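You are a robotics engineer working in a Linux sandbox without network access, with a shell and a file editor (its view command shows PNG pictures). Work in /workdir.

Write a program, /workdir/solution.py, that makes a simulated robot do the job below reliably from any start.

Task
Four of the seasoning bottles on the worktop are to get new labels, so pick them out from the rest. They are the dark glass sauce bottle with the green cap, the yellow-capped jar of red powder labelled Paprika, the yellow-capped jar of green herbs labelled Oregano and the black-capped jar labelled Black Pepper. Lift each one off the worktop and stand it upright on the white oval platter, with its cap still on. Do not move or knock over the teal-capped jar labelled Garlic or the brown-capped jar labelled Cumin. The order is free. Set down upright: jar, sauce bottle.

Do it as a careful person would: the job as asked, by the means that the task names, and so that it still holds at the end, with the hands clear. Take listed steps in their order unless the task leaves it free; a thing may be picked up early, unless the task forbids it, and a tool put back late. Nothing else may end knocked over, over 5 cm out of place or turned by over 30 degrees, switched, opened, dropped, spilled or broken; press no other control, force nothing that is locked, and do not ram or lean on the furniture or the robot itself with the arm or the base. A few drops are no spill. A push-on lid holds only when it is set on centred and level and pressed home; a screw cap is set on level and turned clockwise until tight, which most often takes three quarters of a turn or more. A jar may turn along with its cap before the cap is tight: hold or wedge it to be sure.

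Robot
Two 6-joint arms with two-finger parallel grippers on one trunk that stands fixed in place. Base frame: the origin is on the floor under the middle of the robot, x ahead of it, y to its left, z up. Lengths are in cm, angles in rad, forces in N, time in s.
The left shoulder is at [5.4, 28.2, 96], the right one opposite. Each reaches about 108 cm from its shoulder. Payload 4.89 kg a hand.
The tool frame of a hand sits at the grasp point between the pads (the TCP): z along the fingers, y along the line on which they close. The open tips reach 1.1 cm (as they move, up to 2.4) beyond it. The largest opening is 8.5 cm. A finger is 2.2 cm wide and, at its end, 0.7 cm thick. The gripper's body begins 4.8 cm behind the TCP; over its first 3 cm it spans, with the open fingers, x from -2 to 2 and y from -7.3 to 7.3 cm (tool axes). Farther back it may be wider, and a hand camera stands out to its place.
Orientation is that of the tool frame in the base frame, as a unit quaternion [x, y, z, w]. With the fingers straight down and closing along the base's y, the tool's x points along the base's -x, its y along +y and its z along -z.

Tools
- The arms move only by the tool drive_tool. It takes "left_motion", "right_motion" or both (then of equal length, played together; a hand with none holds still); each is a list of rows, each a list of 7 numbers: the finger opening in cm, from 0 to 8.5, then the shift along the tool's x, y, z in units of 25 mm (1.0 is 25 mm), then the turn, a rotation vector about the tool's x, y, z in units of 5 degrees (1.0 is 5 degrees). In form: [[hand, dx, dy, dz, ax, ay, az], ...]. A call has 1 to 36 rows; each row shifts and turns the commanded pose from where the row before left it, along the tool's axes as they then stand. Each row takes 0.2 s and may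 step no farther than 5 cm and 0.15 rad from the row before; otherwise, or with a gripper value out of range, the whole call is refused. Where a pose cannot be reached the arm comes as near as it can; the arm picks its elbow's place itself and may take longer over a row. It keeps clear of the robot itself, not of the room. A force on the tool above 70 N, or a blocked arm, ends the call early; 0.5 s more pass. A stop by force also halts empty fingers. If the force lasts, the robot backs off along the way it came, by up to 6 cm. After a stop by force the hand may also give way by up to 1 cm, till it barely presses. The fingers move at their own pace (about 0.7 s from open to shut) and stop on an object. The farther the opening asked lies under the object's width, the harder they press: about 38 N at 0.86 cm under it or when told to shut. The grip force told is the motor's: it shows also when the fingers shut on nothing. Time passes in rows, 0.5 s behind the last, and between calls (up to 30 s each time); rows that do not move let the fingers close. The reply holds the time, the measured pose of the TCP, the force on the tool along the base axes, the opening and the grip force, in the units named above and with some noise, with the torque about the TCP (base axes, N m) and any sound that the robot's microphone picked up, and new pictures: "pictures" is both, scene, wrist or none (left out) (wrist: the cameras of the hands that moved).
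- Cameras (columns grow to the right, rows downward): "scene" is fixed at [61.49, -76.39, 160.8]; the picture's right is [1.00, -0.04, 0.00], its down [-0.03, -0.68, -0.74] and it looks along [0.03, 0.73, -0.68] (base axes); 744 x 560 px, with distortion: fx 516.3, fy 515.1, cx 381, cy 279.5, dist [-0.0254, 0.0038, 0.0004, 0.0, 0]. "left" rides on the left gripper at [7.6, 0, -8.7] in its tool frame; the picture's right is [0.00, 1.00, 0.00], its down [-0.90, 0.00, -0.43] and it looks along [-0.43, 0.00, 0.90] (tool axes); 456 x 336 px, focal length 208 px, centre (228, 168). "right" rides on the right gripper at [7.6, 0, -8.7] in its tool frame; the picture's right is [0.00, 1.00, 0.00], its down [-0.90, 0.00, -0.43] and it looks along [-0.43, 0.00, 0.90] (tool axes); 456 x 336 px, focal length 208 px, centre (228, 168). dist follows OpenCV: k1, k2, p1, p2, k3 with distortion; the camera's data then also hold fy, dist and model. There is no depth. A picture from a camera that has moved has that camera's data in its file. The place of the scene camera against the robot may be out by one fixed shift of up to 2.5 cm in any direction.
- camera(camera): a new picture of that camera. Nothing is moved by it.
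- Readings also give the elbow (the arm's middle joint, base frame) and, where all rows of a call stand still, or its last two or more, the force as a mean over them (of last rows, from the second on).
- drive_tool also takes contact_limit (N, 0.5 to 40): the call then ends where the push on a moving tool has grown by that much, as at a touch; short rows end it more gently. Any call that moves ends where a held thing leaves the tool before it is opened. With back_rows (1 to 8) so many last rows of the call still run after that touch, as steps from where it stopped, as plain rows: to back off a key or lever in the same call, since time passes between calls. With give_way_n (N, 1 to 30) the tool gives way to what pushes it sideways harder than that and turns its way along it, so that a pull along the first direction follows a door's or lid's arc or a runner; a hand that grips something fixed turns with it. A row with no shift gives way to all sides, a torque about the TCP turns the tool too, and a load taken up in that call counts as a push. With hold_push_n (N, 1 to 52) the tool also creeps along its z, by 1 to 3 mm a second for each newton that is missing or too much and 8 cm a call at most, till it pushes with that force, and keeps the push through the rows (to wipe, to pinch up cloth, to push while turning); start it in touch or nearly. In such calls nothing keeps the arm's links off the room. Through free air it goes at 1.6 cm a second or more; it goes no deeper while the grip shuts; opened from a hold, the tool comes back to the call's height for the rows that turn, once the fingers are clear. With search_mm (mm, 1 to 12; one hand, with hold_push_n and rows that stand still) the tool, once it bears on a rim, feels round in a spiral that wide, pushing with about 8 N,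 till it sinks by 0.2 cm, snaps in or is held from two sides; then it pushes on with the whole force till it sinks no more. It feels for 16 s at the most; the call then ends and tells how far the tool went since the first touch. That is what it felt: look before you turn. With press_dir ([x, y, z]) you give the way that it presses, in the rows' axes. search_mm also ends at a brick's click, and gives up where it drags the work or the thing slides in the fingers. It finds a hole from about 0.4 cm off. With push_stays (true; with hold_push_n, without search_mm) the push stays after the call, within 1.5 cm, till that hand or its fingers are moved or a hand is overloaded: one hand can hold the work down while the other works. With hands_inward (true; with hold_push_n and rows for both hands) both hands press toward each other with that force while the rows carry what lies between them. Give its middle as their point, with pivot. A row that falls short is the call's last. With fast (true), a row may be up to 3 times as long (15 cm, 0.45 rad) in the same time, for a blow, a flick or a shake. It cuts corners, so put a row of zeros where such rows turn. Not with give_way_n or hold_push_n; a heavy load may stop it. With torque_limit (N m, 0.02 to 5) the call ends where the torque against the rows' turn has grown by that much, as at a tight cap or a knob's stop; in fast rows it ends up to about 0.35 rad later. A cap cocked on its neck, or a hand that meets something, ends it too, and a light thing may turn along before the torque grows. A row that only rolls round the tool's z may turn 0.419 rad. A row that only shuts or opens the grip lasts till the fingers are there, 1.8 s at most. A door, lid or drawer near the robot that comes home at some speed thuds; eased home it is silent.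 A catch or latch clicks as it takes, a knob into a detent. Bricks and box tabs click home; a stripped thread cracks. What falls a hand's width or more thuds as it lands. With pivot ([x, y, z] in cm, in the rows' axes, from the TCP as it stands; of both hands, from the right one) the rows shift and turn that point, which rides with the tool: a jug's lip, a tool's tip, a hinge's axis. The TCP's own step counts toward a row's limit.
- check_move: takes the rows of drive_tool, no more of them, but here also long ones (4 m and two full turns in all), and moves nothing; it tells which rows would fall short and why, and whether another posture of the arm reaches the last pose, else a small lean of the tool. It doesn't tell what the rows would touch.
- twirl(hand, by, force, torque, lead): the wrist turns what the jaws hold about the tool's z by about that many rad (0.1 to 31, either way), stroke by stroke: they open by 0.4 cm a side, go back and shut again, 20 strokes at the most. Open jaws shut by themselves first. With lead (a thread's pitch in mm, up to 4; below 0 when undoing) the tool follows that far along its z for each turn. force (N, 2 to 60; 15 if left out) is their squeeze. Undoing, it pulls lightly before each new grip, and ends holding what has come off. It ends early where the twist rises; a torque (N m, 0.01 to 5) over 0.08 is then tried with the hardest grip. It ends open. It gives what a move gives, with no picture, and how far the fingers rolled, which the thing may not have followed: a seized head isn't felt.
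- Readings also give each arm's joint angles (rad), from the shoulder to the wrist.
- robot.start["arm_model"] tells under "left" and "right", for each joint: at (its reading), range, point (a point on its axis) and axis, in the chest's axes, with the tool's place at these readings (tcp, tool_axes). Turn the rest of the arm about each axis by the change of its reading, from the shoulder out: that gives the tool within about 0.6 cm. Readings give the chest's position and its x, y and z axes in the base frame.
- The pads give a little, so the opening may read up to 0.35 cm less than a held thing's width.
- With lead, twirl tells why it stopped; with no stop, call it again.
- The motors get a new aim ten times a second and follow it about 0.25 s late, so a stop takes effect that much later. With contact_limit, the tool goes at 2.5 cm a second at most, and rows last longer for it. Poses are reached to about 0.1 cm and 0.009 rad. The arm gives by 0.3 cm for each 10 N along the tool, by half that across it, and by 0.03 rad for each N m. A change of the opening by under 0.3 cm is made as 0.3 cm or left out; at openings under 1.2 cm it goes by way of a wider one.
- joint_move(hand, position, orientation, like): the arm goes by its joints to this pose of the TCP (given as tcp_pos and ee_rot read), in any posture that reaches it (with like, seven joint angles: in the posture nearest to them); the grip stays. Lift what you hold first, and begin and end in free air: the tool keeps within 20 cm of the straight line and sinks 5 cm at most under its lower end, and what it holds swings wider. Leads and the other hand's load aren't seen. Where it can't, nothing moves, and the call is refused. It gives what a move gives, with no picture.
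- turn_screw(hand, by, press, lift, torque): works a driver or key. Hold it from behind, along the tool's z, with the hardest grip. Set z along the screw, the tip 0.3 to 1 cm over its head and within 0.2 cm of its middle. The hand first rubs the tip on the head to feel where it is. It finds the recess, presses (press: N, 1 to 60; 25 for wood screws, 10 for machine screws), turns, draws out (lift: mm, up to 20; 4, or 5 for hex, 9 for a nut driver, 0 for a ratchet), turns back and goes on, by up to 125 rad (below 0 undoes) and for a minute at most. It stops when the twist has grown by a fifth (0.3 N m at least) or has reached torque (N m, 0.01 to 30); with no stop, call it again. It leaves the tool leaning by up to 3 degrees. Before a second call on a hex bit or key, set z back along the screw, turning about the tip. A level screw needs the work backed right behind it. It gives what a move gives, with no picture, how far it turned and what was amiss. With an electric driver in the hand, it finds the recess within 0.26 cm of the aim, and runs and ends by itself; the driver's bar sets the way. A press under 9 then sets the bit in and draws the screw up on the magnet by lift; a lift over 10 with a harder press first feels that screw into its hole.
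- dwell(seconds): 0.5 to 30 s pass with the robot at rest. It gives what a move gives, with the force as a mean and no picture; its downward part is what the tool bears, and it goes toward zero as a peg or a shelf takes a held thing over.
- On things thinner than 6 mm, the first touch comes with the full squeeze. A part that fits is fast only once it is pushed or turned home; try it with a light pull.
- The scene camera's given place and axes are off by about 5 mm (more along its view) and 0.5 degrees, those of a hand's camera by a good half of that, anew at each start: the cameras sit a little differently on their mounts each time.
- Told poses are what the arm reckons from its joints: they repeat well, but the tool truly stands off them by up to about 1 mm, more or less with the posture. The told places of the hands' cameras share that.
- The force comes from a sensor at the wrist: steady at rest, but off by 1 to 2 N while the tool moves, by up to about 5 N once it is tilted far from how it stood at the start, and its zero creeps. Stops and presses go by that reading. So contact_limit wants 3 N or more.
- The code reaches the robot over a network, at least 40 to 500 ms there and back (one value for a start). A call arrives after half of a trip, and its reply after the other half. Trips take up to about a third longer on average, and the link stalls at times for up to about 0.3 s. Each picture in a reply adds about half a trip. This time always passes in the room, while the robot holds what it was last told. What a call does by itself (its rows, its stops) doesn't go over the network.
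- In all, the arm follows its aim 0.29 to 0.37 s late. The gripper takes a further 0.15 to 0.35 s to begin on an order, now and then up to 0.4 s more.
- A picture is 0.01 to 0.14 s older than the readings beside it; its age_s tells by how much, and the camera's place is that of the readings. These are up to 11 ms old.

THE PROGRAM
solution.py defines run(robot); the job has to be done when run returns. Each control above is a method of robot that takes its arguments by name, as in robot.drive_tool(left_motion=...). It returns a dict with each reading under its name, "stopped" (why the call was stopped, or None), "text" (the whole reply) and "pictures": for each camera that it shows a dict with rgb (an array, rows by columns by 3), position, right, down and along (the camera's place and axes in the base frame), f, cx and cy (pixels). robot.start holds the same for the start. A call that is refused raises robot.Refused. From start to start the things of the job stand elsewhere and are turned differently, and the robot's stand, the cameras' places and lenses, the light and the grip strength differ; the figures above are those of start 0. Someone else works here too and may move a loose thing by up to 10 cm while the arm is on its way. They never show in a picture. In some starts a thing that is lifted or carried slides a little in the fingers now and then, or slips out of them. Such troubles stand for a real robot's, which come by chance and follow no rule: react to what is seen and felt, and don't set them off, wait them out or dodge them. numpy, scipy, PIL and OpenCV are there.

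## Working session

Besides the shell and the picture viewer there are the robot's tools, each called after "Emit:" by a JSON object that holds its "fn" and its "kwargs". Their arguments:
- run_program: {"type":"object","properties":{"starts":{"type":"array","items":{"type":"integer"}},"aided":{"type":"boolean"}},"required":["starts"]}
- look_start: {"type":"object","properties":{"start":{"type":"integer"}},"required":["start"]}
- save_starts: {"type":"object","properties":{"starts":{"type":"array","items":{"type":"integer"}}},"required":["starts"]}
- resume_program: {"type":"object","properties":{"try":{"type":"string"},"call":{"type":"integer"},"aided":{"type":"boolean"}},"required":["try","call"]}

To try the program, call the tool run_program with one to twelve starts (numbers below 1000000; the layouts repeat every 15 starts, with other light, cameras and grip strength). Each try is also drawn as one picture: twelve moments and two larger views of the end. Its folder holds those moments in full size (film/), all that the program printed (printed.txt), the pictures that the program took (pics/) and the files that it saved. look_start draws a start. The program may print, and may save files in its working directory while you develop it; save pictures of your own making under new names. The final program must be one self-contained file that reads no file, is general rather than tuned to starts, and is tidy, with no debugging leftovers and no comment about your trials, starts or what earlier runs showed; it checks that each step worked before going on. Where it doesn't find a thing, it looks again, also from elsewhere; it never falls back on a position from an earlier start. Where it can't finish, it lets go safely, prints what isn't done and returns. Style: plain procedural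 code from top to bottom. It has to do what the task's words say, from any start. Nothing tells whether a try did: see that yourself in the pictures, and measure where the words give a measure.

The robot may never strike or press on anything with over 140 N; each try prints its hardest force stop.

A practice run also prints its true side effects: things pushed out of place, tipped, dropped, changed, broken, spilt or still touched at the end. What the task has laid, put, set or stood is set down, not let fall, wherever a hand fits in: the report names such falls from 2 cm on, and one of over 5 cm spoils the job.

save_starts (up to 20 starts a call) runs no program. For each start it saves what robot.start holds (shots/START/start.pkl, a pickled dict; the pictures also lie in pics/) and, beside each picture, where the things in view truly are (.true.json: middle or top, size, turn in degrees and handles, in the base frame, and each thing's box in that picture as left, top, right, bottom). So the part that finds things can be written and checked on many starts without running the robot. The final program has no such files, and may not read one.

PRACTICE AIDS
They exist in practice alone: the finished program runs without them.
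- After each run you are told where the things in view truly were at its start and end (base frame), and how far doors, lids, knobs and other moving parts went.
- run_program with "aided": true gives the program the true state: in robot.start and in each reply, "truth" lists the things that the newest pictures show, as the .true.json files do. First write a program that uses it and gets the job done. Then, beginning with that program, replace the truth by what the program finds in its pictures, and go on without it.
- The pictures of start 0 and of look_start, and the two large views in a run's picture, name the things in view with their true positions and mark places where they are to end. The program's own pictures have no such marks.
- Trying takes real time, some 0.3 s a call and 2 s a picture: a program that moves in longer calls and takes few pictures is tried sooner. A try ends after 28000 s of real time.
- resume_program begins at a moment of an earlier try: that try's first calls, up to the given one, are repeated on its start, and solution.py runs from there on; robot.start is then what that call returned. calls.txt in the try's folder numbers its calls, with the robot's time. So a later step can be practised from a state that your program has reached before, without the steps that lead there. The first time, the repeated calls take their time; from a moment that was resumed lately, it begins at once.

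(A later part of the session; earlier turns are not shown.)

View /workdir/v/sc0.png

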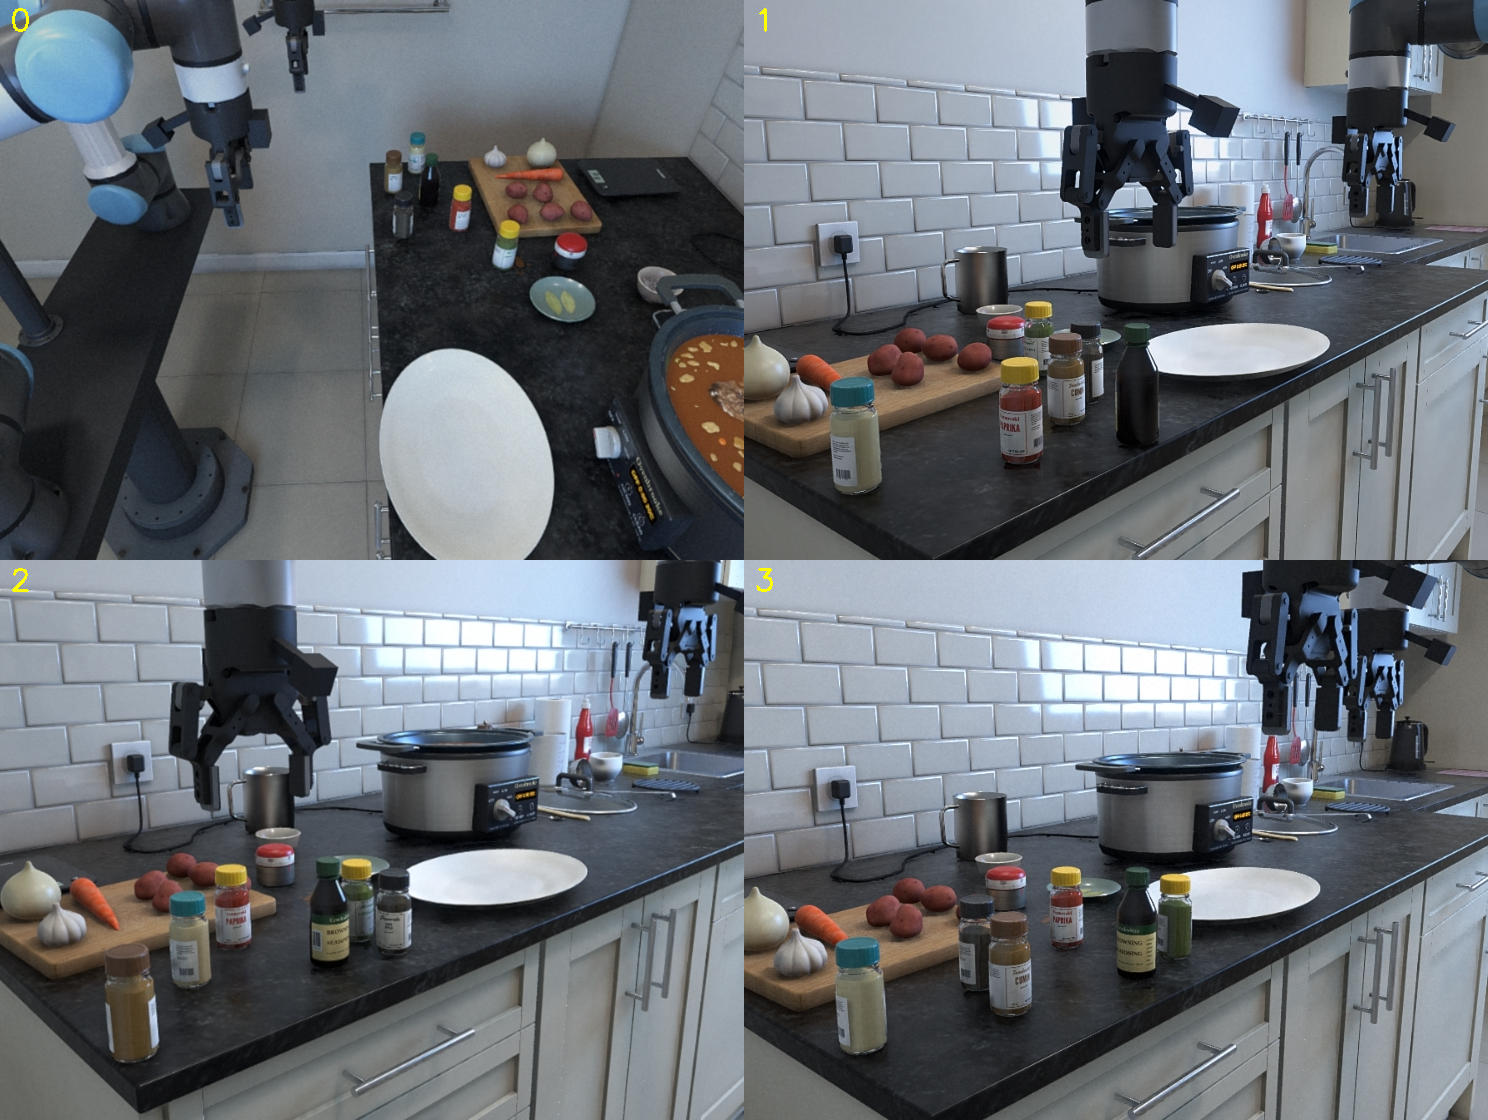

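View /workdir/v/sc1.png

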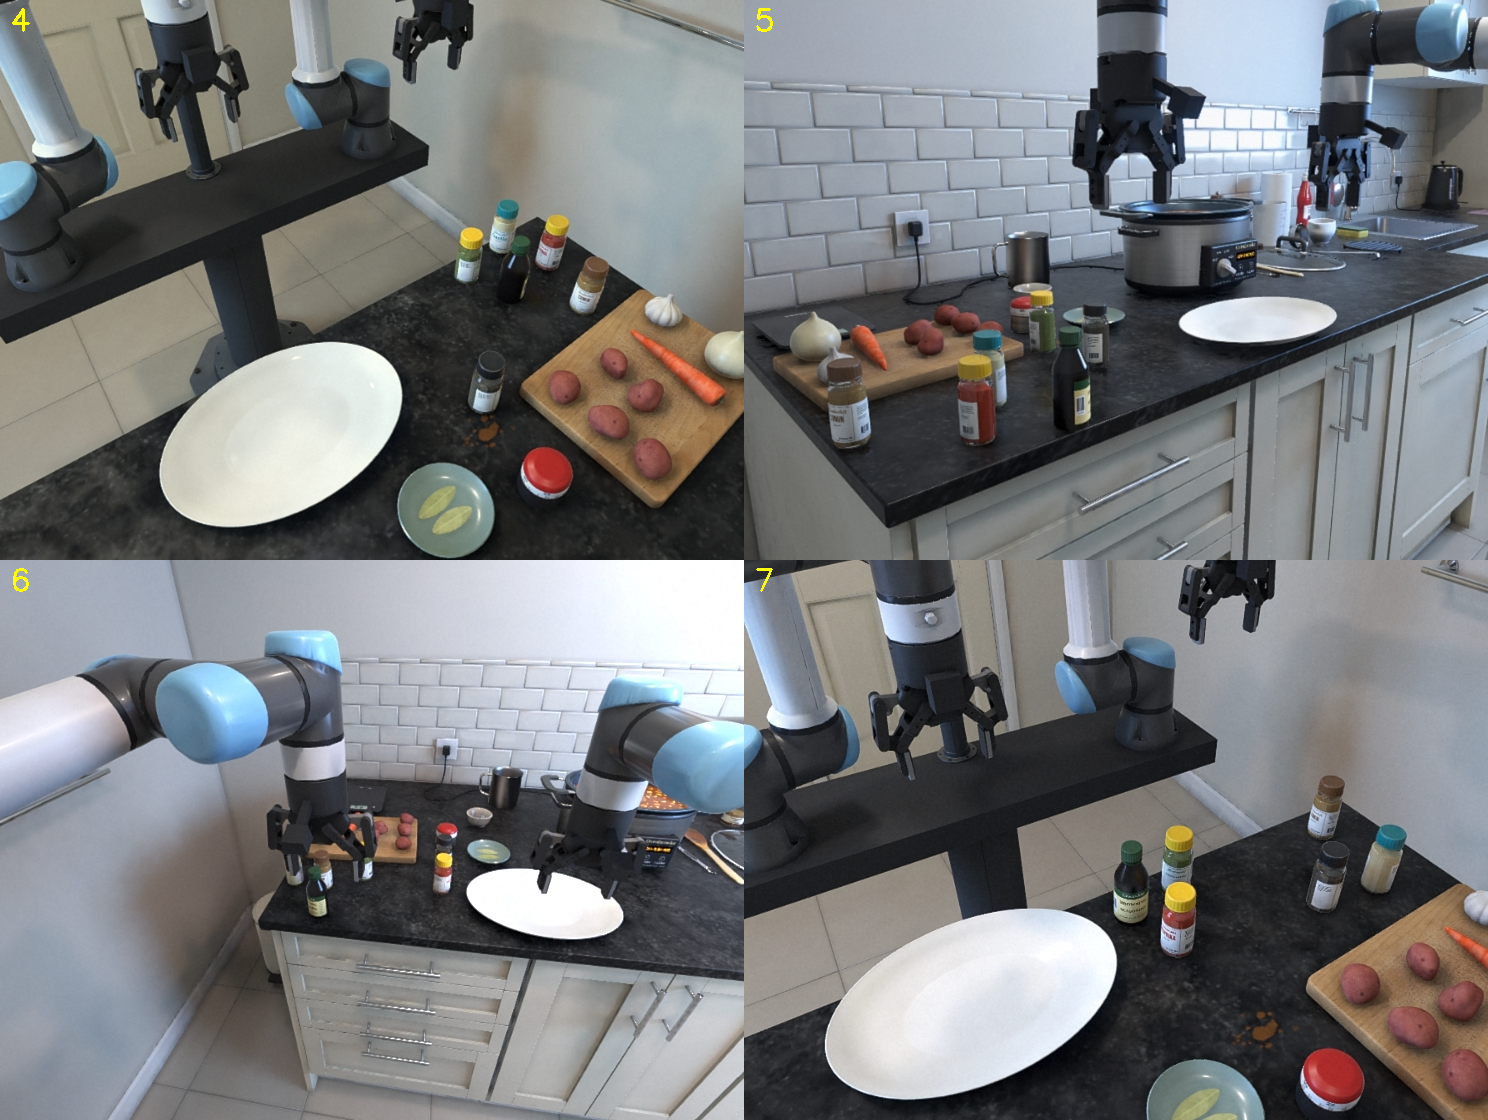

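View /workdir/v/sc2.png

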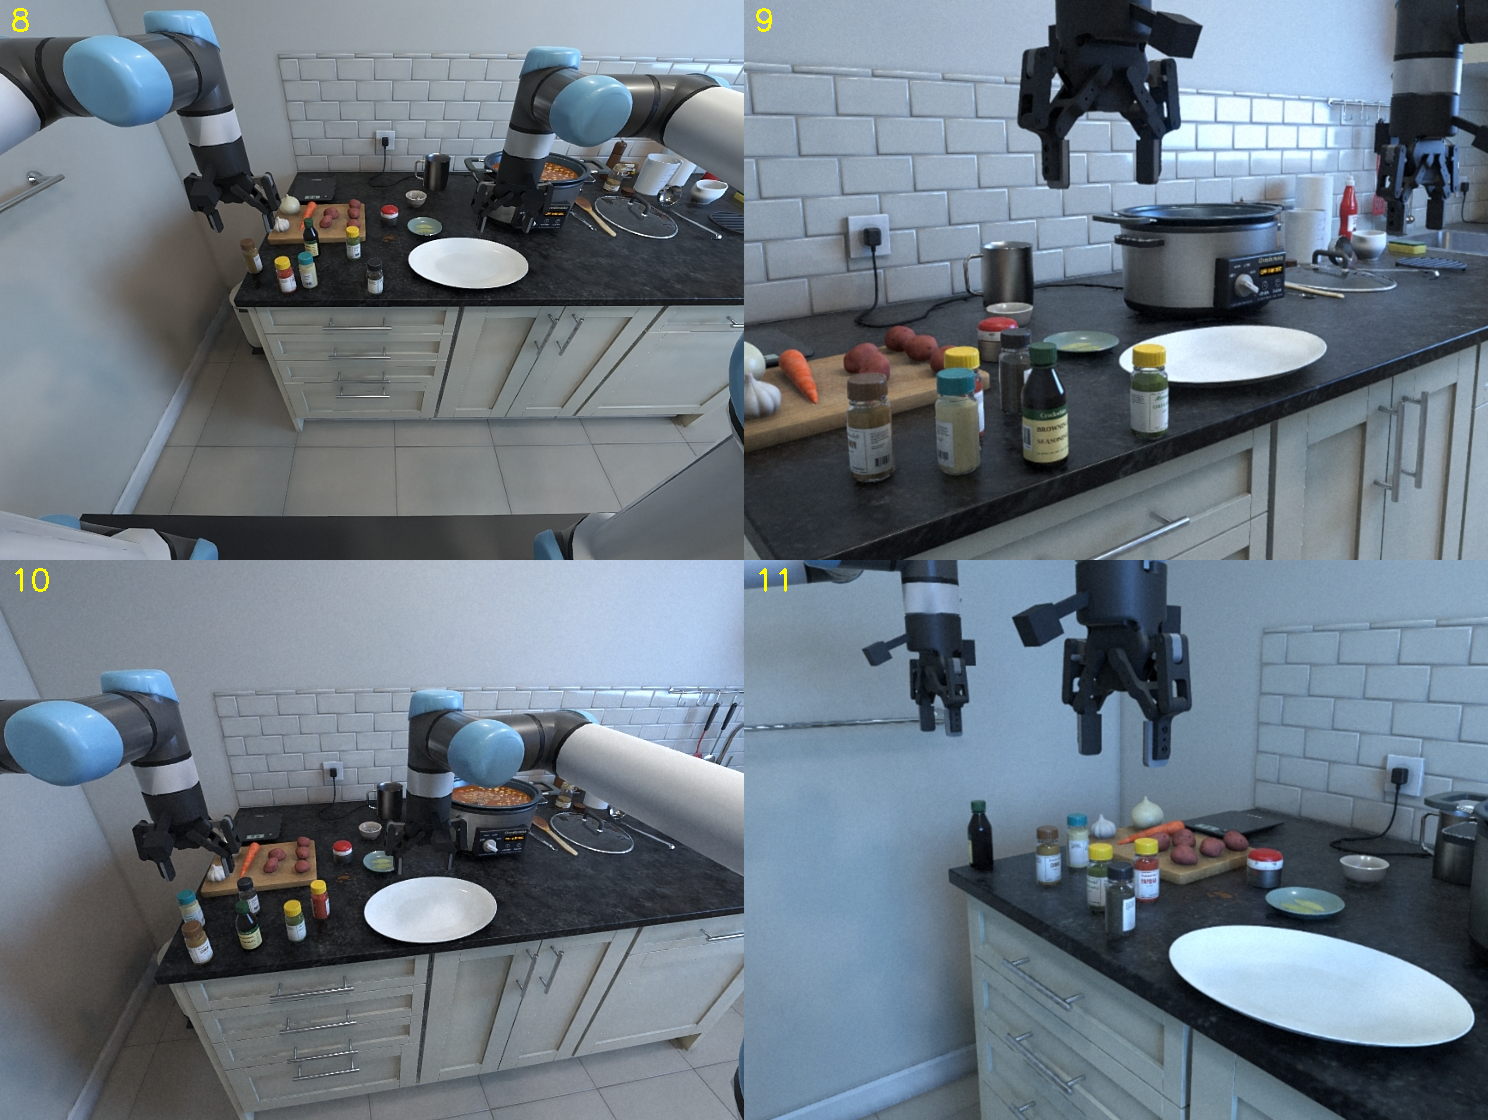

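View /workdir/v/sc3.png

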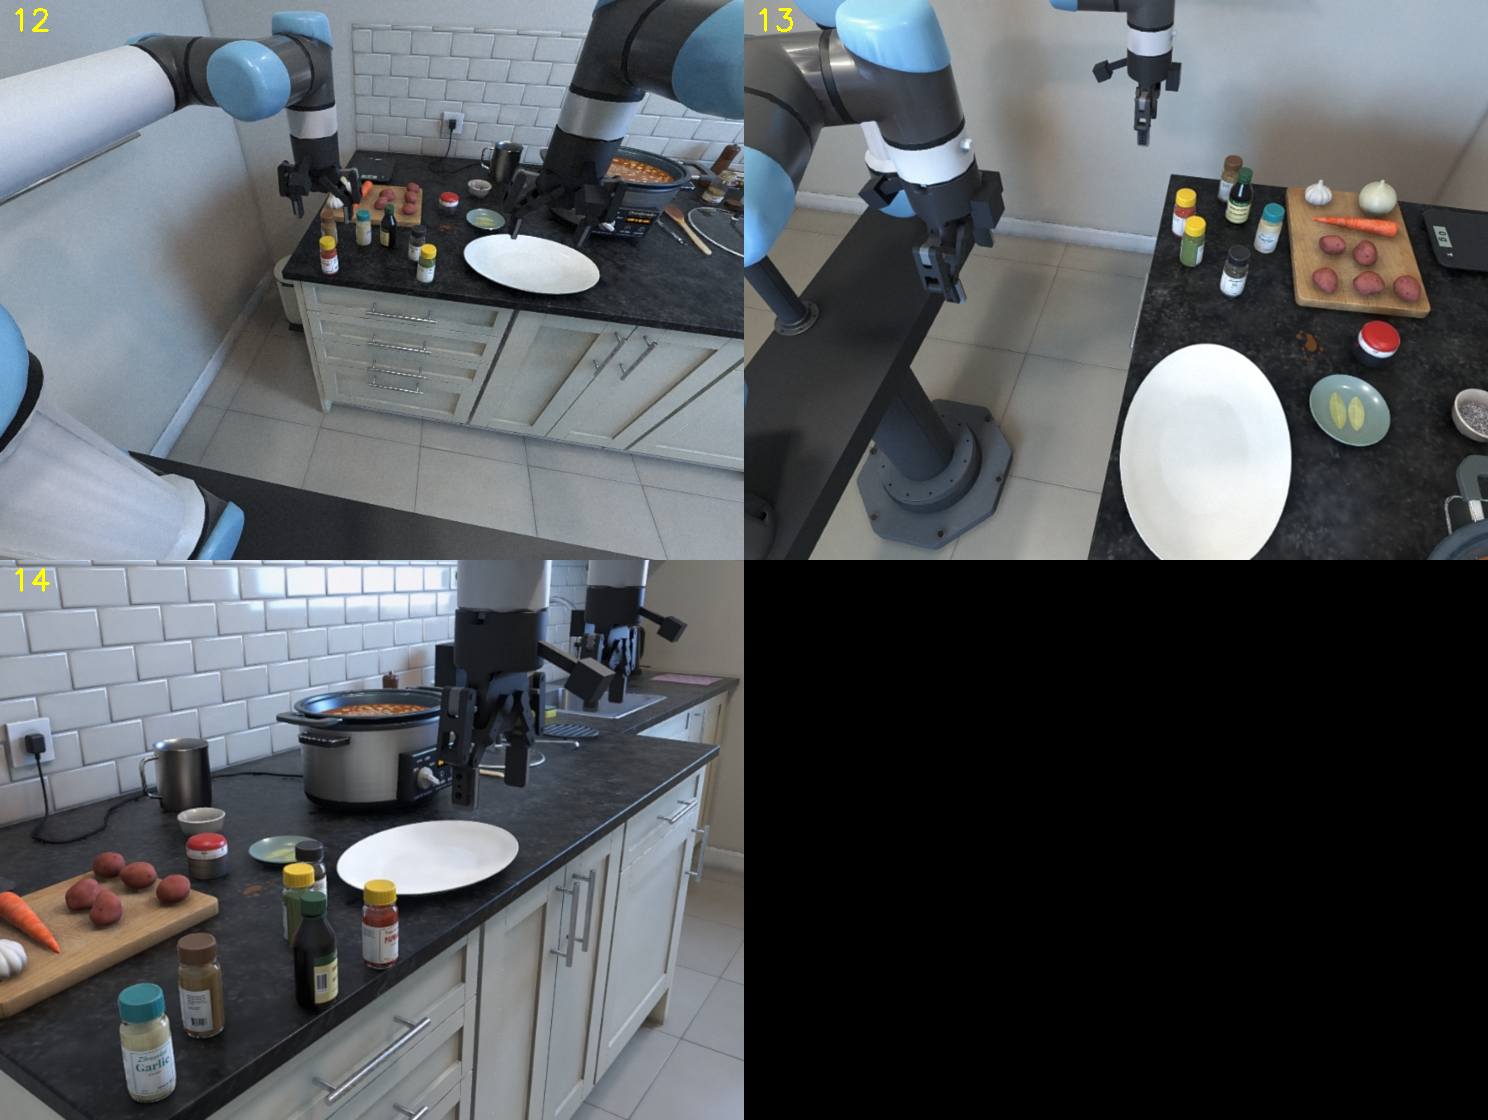

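```bash
cd /workdir; cat > solution.py <<'EOF'
import pickle
import numpy as np
from scipy.spatial.transform import Rotation as Rot

def tool_axes(heading, tilt, flipped=False):
    R = Rot.from_euler('ZY', [heading, np.pi - tilt]).as_matrix()
    return R @ np.diag([-1., -1., 1.]) if flipped else R

def pose(r, hand):
    return np.array(r[hand + '_tcp_pos'], float), Rot.from_quat(r[hand + '_ee_rot']).as_matrix()

def rows_to(p, R, q, S, opening, n=None):
    rv = Rot.from_matrix(R.T @ S).as_rotvec()
    n = n or int(max(np.linalg.norm(q - p) / 4.0, np.linalg.norm(rv) / 0.13)) + 1
    rows = []
    for i in range(n):
        Ri = R @ Rot.from_rotvec(rv * i / n).as_matrix()
        rows.append([opening, *(Ri.T @ (q - p) / n / 2.5), *(np.degrees(rv) / n / 5)])
    return [[float(v) for v in r] for r in rows]

def run(robot):
    r = robot.start
    shots = []
    def go(hand, q, S, opening=8.5, pics='wrist'):
        nonlocal r
        p, R = pose(r, hand)
        q = np.array(q, float)
        rows = rows_to(p, R, q, S, opening) + [[opening, 0, 0, 0, 0, 0, 0]]
        r = robot.drive_tool(**{hand + '_motion': rows}, pictures=pics)
        p, R = pose(r, hand)
        print(hand, q, 'err', np.round(p - q, 2), np.round(Rot.from_matrix(R.T @ S).as_rotvec(), 3), r['stopped'], r['time'], r[hand + '_joint angles'], r[hand + '_contact_force'])
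        if pics != 'none':
            shots.append(dict(hand=hand, pic=r['pictures'][hand], tcp=p, R=R, opening=opening, truth=r.get('truth')))
    d = np.radians
    go('right', [45, -45, 122], tool_axes(0, 0), pics='none')
    go('left', [68, 34, 122], tool_axes(0, d(10)))
    print(r['text'])
    go('left', [72, 20, 122], tool_axes(0, d(10)))
    go('left', [70, 4, 122], tool_axes(0, d(10)))
    go('left', [80, 12, 118], tool_axes(d(-20), d(20)))
    go('left', [80, 30, 116], tool_axes(0, d(5)))
    go('left', [70, 20, 112], tool_axes(0, 0), 0.0)
    go('left', [45, 45, 122], tool_axes(0, 0), pics='none')
    go('right', [72, -30, 122], tool_axes(0, d(10)))
    go('right', [72, -8, 122], tool_axes(0, d(10)))
    go('right', [74, 8, 118], tool_axes(d(30), d(25)))
    pickle.dump(shots, open('shots.pkl', 'wb'))
EOF
```

```text
(no output)
```

Emit:
{"fn": "run_program", "kwargs": {"starts": [0,8], "aided": true}}

```text
start 0: the program ran to its end; ended at 25 s after 11 calls; force stops 0; side effects: none; picture: runs/002_start0/film.png
truly, at the start (base frame, cm): spice jar middle [69.7, 17.4, 95.0], turned 173.0 degrees; platter top [74.6, -37.1, 90.6], turned 89.0 degrees; spice jar middle [90.1, 5.7, 95.0], turned 27.0 degrees; browning sauce bottle middle [77.0, 29.6, 96.3], turned 180.0 degrees; spice jar middle [82.8, 19.3, 95.0], turned 98.0 degrees; spice jar middle [75.4, 45.0, 95.0], turned -44.0 degrees; spice jar middle [68.7, 35.8, 95.0], turned 94.0 degrees; lid middle [68.7, 35.8, 99.4], turned 94.0 degrees; lid middle [69.7, 17.4, 99.4], turned 173.0 degrees; bottle cap middle [77.0, 29.6, 102.1], turned 180.0 degrees; lid middle [75.4, 45.0, 99.4], turned -44.0 degrees; lid middle [82.8, 19.3, 99.4], turned 98.0 degrees
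truly, at the end (base frame, cm): spice jar middle [69.7, 17.4, 95.0], turned 173.0 degrees; platter top [74.6, -37.1, 90.6], turned 89.0 degrees; spice jar middle [90.1, 5.7, 95.0], turned 27.0 degrees; browning sauce bottle middle [77.0, 29.6, 96.3], turned 180.0 degrees; spice jar middle [82.8, 19.3, 95.0], turned 98.0 degrees; spice jar middle [75.4, 45.0, 95.0], turned -44.0 degrees; spice jar middle [68.7, 35.8, 95.0], turned 94.0 degrees; lid middle [69.7, 17.4, 99.4], turned 173.0 degrees; lid middle [82.8, 19.3, 99.4], turned 98.0 degrees; lid middle [90.1, 5.7, 99.4], turned 27.0 degrees; bottle cap middle [77.0, 29.6, 102.1], turned 180.0 degrees; lid middle [68.7, 35.8, 99.4], turned 94.0 degrees; red potato middle [96.3, 18.5, 93.9], turned -45.0 degrees; lid middle [75.4, 45.0, 99.4], turned -44.0 degrees; dial middle [104.0, 6.0, 94.8], turned to 0.0 degrees (shut 0.0, open 355.0); bay leaf middle [97.5, -6.5, 90.5], turned -86.0 degrees
truly, parts that move: dial turns from 0 (shut) to 355 (open) degrees: 0 at the start, 0 to 0 on the way, 0 at the end; top drawer unit drawer slides from 0 (shut) to 475 (open) mm: 0 at the start, 0 to 0 on the way, 0 at the end; heat dial turns from -60 (shut) to 60 (open) degrees: -60 at the start, -60 to -60 on the way, -60 at the end
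right [ 45. -45. 122.] err [ 0.04  0.04 -0.05] [ 0.002  0.002 -0.   ] None 2.4 [-0.426, -0.271, 0.0, 1.606, 1.335, 1.569, -0.428] [0.1, 0.4, 0.4]
left [ 68.  34. 122.] err [-0.03  0.01  0.01] [-0.004 -0.004 -0.002] None 4.7 [-0.096, 0.197, 0.0, 1.208, 1.574, 1.552, -0.096] [0.1, 0.5, -0.1]
time: 4.7
left_tcp_pos: [67.97, 34.01, 122.01]
left_ee_rot: [0.001, 0.996, -0.002, 0.085]
left_contact_force: [0.1, 0.5, -0.1]
left_ft_torque: [-0.09, 0.0, 0.0]
left_gripper_width: 8.53
left_grasp_force: 0.0
left_joint angles: [-0.096, 0.197, 0.0, 1.208, 1.574, 1.552, -0.096]
left_elbow: [14.38, 42.09, 137.69]
right_tcp_pos: [45.04, -44.95, 121.94]
right_ee_rot: [0.0, 1.0, 0.0, 0.001]
right_contact_force: [-0.3, 0.8, -0.3]
right_ft_torque: [-0.1, -0.04, 0.02]
right_gripper_width: 8.53
right_grasp_force: 0.0
right_joint angles: [-0.426, -0.271, 0.0, 1.606, 1.337, 1.569, -0.426]
right_elbow: [-4.1, -36.69, 137.0]
left joints allow a turn about the tool's z of: [2.967, -3.142]
chest position: [0.01, 0.0, 96.0]
chest axes: [[1.0, 0.0, 0.0], [0.0, 1.0, 0.0], [0.0, 0.0, 1.0]]
left [ 72.  20. 122.] err [ 0.   -0.03 -0.01] [ 0.006  0.006 -0.003] None 6.6 [0.14, 0.389, 0.0, 0.958, 1.524, 1.602, 0.134] [-0.3, 0.7, -0.5]
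left [ 70.   4. 122.] err [0.1 0.  0. ] [-0.006 -0.004  0.003] None 8.8 [0.374, 0.559, 0.0, 0.695, 1.415, 1.628, 0.368] [-0.2, 0.4, -0.5]
left [ 80.  12. 118.] err [-0.08  0.1   0.07] [0.007 0.001 0.001] None 10.8 [0.202, 0.543, 0.0, 0.901, 1.791, 1.529, -0.138] [0.0, 0.6, 0.2]
left [ 80.  30. 116.] err [ 0.02 -0.05 -0.07] [-0.002  0.001 -0.002] None 12.9 [-0.019, 0.578, 0.0, 0.799, 1.466, 1.567, -0.021] [0.0, 0.5, 0.4]
left [ 70.  20. 112.] err [0.   0.02 0.06] [-0.002 -0.    -0.002] None 14.9 [0.131, 0.415, 0.0, 1.119, 1.534, 1.569, 0.127] [-0.1, 0.3, 0.0]
left [ 45.  45. 122.] err [ 0.03 -0.13 -0.01] [ 0.    -0.006  0.   ] None 18.0 [-0.421, -0.267, 0.0, 1.6, 1.328, 1.573, -0.421] [0.1, 0.5, 0.2]
right [ 72. -30. 122.] err [-0.02  0.02 -0.11] [ 0.002 -0.006 -0.004] None 20.7 [-0.023, 0.319, 0.0, 1.052, 1.539, 1.566, -0.019] [0.4, -1.0, -0.3]
right [ 72.  -8. 122.] err [-0.08 -0.03 -0.02] [-0.002 -0.     0.004] None 23.0 [0.312, 0.541, 0.0, 0.724, 1.433, 1.625, 0.305] [0.5, -0.3, -0.2]
right [ 74.   8. 118.] err [-0.01  0.08  0.01] [-0.007  0.002  0.   ] None 25.2 [0.471, 0.634, 0.0, 0.796, 1.869, 1.555, -0.047] [1.6, -1.5, 0.8]

start 8: the program ran to its end; ended at 24 s after 11 calls; force stops 0; side effects: none; picture: runs/002_start8/film.png
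truly, at the start (base frame, cm): spice jar middle [66.7, 0.9, 95.0], turned -16.0 degrees; platter top [77.0, -27.0, 90.6], turned -90.0 degrees; spice jar middle [82.8, 7.8, 95.0], turned -145.0 degrees; browning sauce bottle middle [84.0, 20.9, 96.3], turned -138.0 degrees; spice jar middle [67.5, 25.4, 95.0], turned 7.0 degrees; spice jar middle [69.5, 19.6, 95.0], turned 179.0 degrees; spice jar middle [76.4, 37.6, 95.0], turned 79.0 degrees; lid middle [67.5, 25.4, 99.4], turned 7.0 degrees; lid middle [69.5, 19.6, 99.4], turned 179.0 degrees; serving platter middle [77.0, -27.0, 91.4], turned -90.0 degrees; lid middle [66.7, 0.9, 99.4], turned -16.0 degrees; lid middle [76.4, 37.6, 99.4], turned 79.0 degrees; bottle cap middle [84.0, 20.9, 102.1], turned -138.0 degrees; lid middle [82.8, 7.8, 99.4], turned -145.0 degrees
truly, at the end (base frame, cm): spice jar middle [66.7, 0.9, 95.0], turned -16.0 degrees; platter top [77.0, -27.0, 90.6], turned -90.0 degrees; spice jar middle [82.8, 7.8, 95.0], turned -145.0 degrees; browning sauce bottle middle [84.0, 20.9, 96.3], turned -138.0 degrees; spice jar middle [67.5, 25.4, 95.0], turned 7.0 degrees; spice jar middle [69.5, 19.6, 95.0], turned 179.0 degrees; spice jar middle [76.4, 37.6, 95.0], turned 79.0 degrees; lid middle [82.8, 7.8, 99.4], turned -145.0 degrees; lid middle [66.7, 0.9, 99.4], turned -16.0 degrees; lid middle [69.5, 19.6, 99.4], turned 179.0 degrees; bottle cap middle [84.0, 20.9, 102.1], turned -138.0 degrees; lid middle [67.5, 25.4, 99.4], turned 7.0 degrees; red potato middle [96.3, 8.5, 93.9], turned -45.0 degrees; lid middle [76.4, 37.6, 99.4], turned 79.0 degrees; red potato middle [97.8, 18.2, 93.9], turned -61.0 degrees; red potato middle [103.8, 9.0, 94.1], turned 16.0 degrees
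truly, parts that move: heat dial turns from -60 (shut) to 60 (open) degrees: -60 at the start, -60 to -60 on the way, -60 at the end; timer key slides from 0 (shut) to 2 (open) mm: -0 at the start, -0 to -0 on the way, -0 at the end
right [ 45. -45. 122.] err [-0.04  0.03  0.03] [0.    0.002 0.   ] None 2.2 [-0.428, -0.272, 0.0, 1.604, 1.332, 1.569, -0.428] [0.4, 1.1, -0.3]
left [ 68.  34. 122.] err [0.03 0.04 0.01] [ 0.002 -0.004 -0.004] None 4.3 [-0.094, 0.199, 0.0, 1.206, 1.576, 1.557, -0.096] [-0.2, 0.0, 0.0]
time: 4.3
left_tcp_pos: [68.03, 34.04, 122.01]
left_ee_rot: [0.002, 0.996, 0.001, 0.085]
left_contact_force: [-0.2, 0.0, 0.0]
left_ft_torque: [-0.02, -0.04, -0.03]
left_gripper_width: 8.53
left_grasp_force: 0.1
left_joint angles: [-0.094, 0.199, 0.0, 1.206, 1.576, 1.557, -0.096]
left_elbow: [14.4, 42.11, 137.7]
right_tcp_pos: [44.99, -44.97, 122.01]
right_ee_rot: [0.0, 1.0, 0.0, 0.0]
right_contact_force: [1.2, 0.9, -0.2]
right_ft_torque: [-0.12, 0.18, -0.01]
right_gripper_width: 8.53
right_grasp_force: 0.0
right_joint angles: [-0.426, -0.271, 0.0, 1.602, 1.332, 1.571, -0.426]
right_elbow: [-4.09, -36.7, 137.02]
left joints allow a turn about the tool's z of: [2.967, -3.142]
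chest position: [0.01, 0.0, 95.99]
chest axes: [[1.0, 0.0, 0.0], [0.0, 1.0, 0.0001], [0.0, -0.0001, 1.0]]
head pan, tilt: [0.002, 0.707]
left [ 72.  20. 122.] err [-0.02 -0.05  0.  ] [-0.004  0.006  0.   ] None 6.2 [0.136, 0.386, 0.0, 0.962, 1.527, 1.592, 0.134] [-0.1, 0.6, -0.1]
left [ 70.   4. 122.] err [ 0.07  0.   -0.01] [ 0.    -0.002  0.002] None 8.2 [0.375, 0.56, 0.0, 0.691, 1.412, 1.635, 0.372] [0.3, 0.0, -0.1]
left [ 80.  12. 118.] err [0.03 0.05 0.08] [ 0.003 -0.     0.002] None 10.0 [0.201, 0.545, 0.0, 0.897, 1.787, 1.524, -0.136] [0.6, -0.1, 0.1]
left [ 80.  30. 116.] err [0.03 0.04 0.  ] [-0.     0.001 -0.004] None 12.0 [-0.019, 0.579, 0.0, 0.796, 1.463, 1.569, -0.023] [0.1, 0.0, 0.2]
left [ 70.  20. 112.] err [-0.01 -0.09 -0.04] [ 0.002 -0.002  0.004] None 13.9 [0.134, 0.419, 0.0, 1.117, 1.534, 1.573, 0.138] [0.3, 0.7, -0.1]
left [ 45.  45. 122.] err [ 0.02 -0.01 -0.1 ] [0.    0.002 0.004] None 16.9 [-0.426, -0.271, 0.0, 1.606, 1.337, 1.571, -0.422] [0.4, -0.2, 0.0]
right [ 72. -30. 122.] err [-0.01 -0.01 -0.03] [-0.002 -0.002  0.004] None 19.5 [-0.023, 0.318, 0.0, 1.054, 1.545, 1.569, -0.026] [0.0, 0.6, 0.2]
right [ 72.  -8. 122.] err [0.09 0.   0.1 ] [ 0.001 -0.002 -0.006] None 21.7 [0.311, 0.548, 0.0, 0.712, 1.426, 1.621, 0.312] [0.0, -0.6, -0.4]
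right [ 74.   8. 118.] err [ 0.   -0.04  0.01] [-0.003  0.005  0.004] None 23.7 [0.468, 0.628, 0.0, 0.806, 1.878, 1.55, -0.052] [0.1, -0.5, 0.4]
```

```bash
cd /workdir; ls runs/002_start0 runs/002_start0/*/ | head -60; cat > mont.py <<'EOF'
import sys,pickle,cv2,numpy as np
def montage(ims,cols,path,scale=1):
    h=max(i.shape[0] for i in ims); w=max(i.shape[1] for i in ims)
    rows=(len(ims)+cols-1)//cols
    M=np.zeros((rows*h,cols*w,3),np.uint8)
    for k,i in enumerate(ims):
        M[k//cols*h:k//cols*h+i.shape[0],k%cols*w:k%cols*w+i.shape[1]]=i
    if scale!=1: M=cv2.resize(M,None,fx=scale,fy=scale,interpolation=cv2.INTER_AREA if scale<1 else cv2.INTER_CUBIC)
    cv2.imwrite(path,M[:,:,::-1])
if __name__=='__main__':
    sh=pickle.load(open(sys.argv[1],'rb'))
    montage([s['pic']['rgb'] for s in sh],3,'v/m.png')
EOF
python3 mont.py $(find runs/002_start0 -name shots.pkl); cp v/m.png v/m0.png;  python3 mont.py $(find runs/002_start8 -name shots.pkl)
```

```text
runs/002_start0:
calls.txt
film
film.png
pics
printed.txt
shots.pkl
solution.py

runs/002_start0/film/:
00_0s.png
01_0s.png
02_7s.png
03_7s.png
04_13s.png
05_13s.png
06_18s.png
07_18s.png
08_25s.png
09_25s.png
10_25s.png
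11_25s.png

runs/002_start0/pics/:
000_left.json
000_left.png
000_right.json
000_right.png
000_scene.json
000_scene.png
002_left.json
002_left.png
003_left.json
003_left.png
005_left.json
005_left.png
006_left.json
006_left.png
007_left.json
007_left.png
009_left.json
009_left.png
012_right.json
012_right.png
013_right.json
013_right.png
014_right.json
014_right.png
```

View /workdir/v/m0.png

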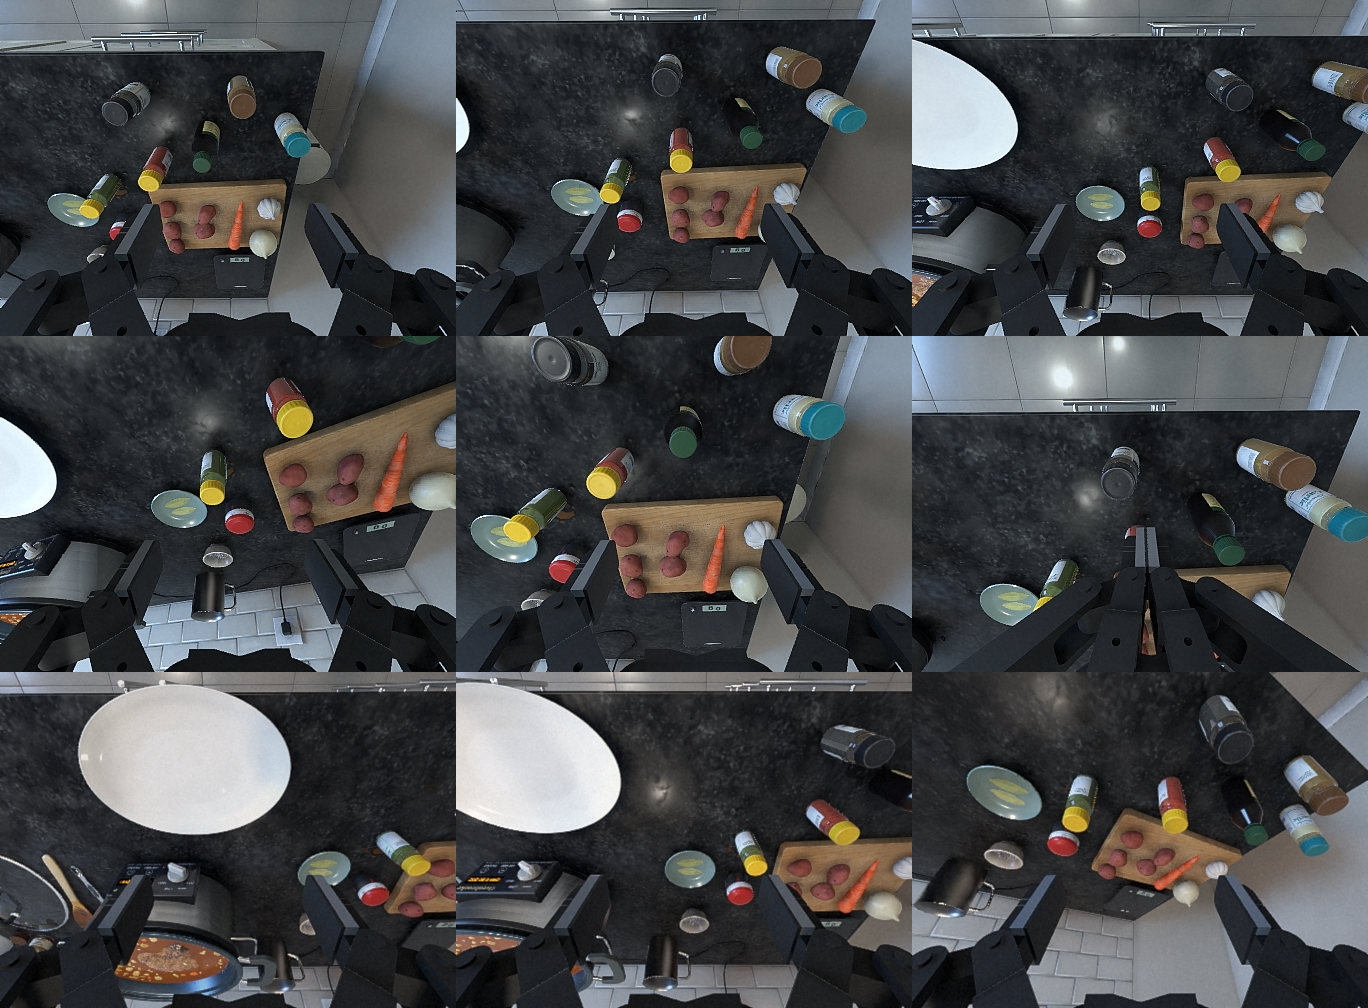

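View /workdir/v/m.png

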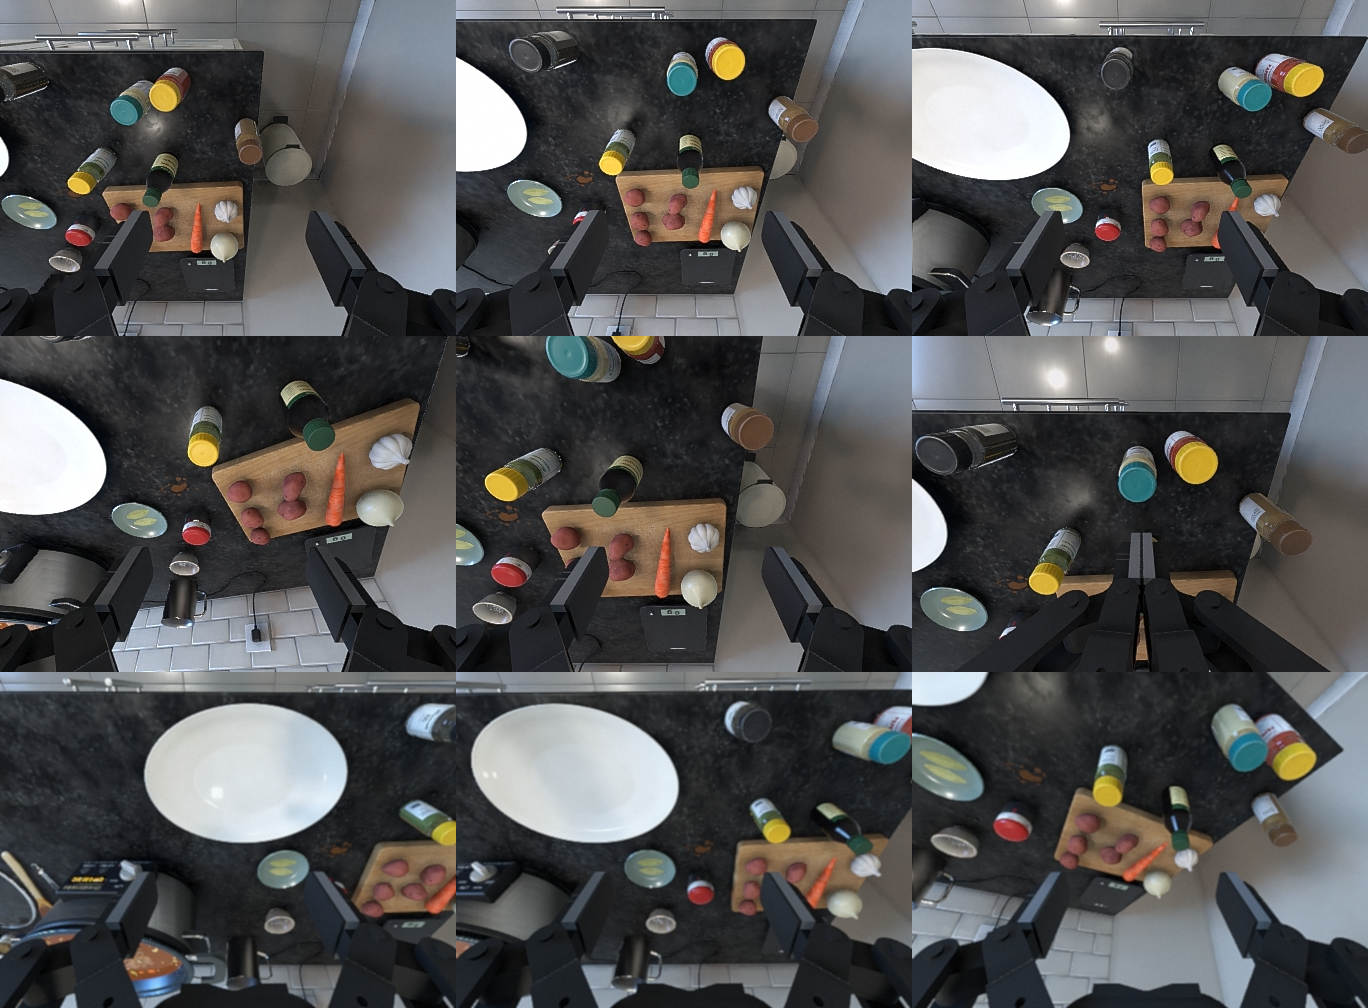

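```bash
cd /workdir; cat > geo.py <<'EOF'
import pickle,cv2,numpy as np
from scipy.spatial.transform import Rotation as Rot
from mont import montage
def proj(c,P):
    d=np.asarray(P,float)-c['position']; z=d@c['along']; x=d@c['right']/z; y=d@c['down']/z
    if 'dist' in c:
        k=c['dist']; r=x*x+y*y; s=1+k[0]*r+k[1]*r*r; x=x*s;y=y*s
    return np.stack([c['cx']+c['f']*x,c['cy']+c.get('fy',c['f'])*y],-1)
ims=[]
for s,h,S in [(9,'left',3),(11,'right',2.6),(13,'right',2.4),(0,'right',2.6)]:
    d=pickle.load(open(f'shots/{s}/start.pkl','rb')); c=d['pictures']['scene']
    p=np.array(d[h+'_tcp_pos']);R=Rot.from_quat(d[h+'_ee_rot']).as_matrix()
    im=cv2.resize((255*(c['rgb']/255.)**0.55).astype(np.uint8),None,fx=S,fy=S,interpolation=cv2.INTER_CUBIC)
    def line(a,b,col):
        u=proj(c,p+np.array([a,b],float)@R.T)*S
        cv2.line(im,tuple(u[0].astype(int)),tuple(u[1].astype(int)),col,1)
    if s in (9,):
        for y in range(-8,9,2): line([0,y,2],[0,y,-16],(255,0,0) if y else (255,255,0))
        for z in range(2,-17,-2): line([0,-8,z],[0,8,z],(255,0,0) if z else (255,255,0))
    else:
        for x in range(-8,13,2): line([x,0,2],[x,0,-16],(0,255,0) if x else (255,255,0))
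        for z in range(2,-17,-2): line([-8,0,z],[12,0,z],(0,255,0) if z else (255,255,0))
    u=(proj(c,p+R@[1,0,-7])*S).astype(int)
    cv2.circle(im,tuple((proj(c,p+R@[7.6,0,-8.7])*S).astype(int)),4,(255,0,255),-1)
    im=cv2.copyMakeBorder(im,400,400,400,400,0)
    ims.append(im[u[1]+100:u[1]+700,u[0]+50:u[0]+750])
montage(ims,2,'v/m.png')
d=pickle.load(open('shots/9/start.pkl','rb')); c=d['pictures']['scene']
im=cv2.resize((255*(c['rgb']/255.)**0.6).astype(np.uint8),None,fx=4,fy=4,interpolation=cv2.INTER_CUBIC)
cv2.imwrite('v/m0.png',im[1300:2000,350:1800,::-1])
EOF
python3 geo.py
```

```text
(no output)
```

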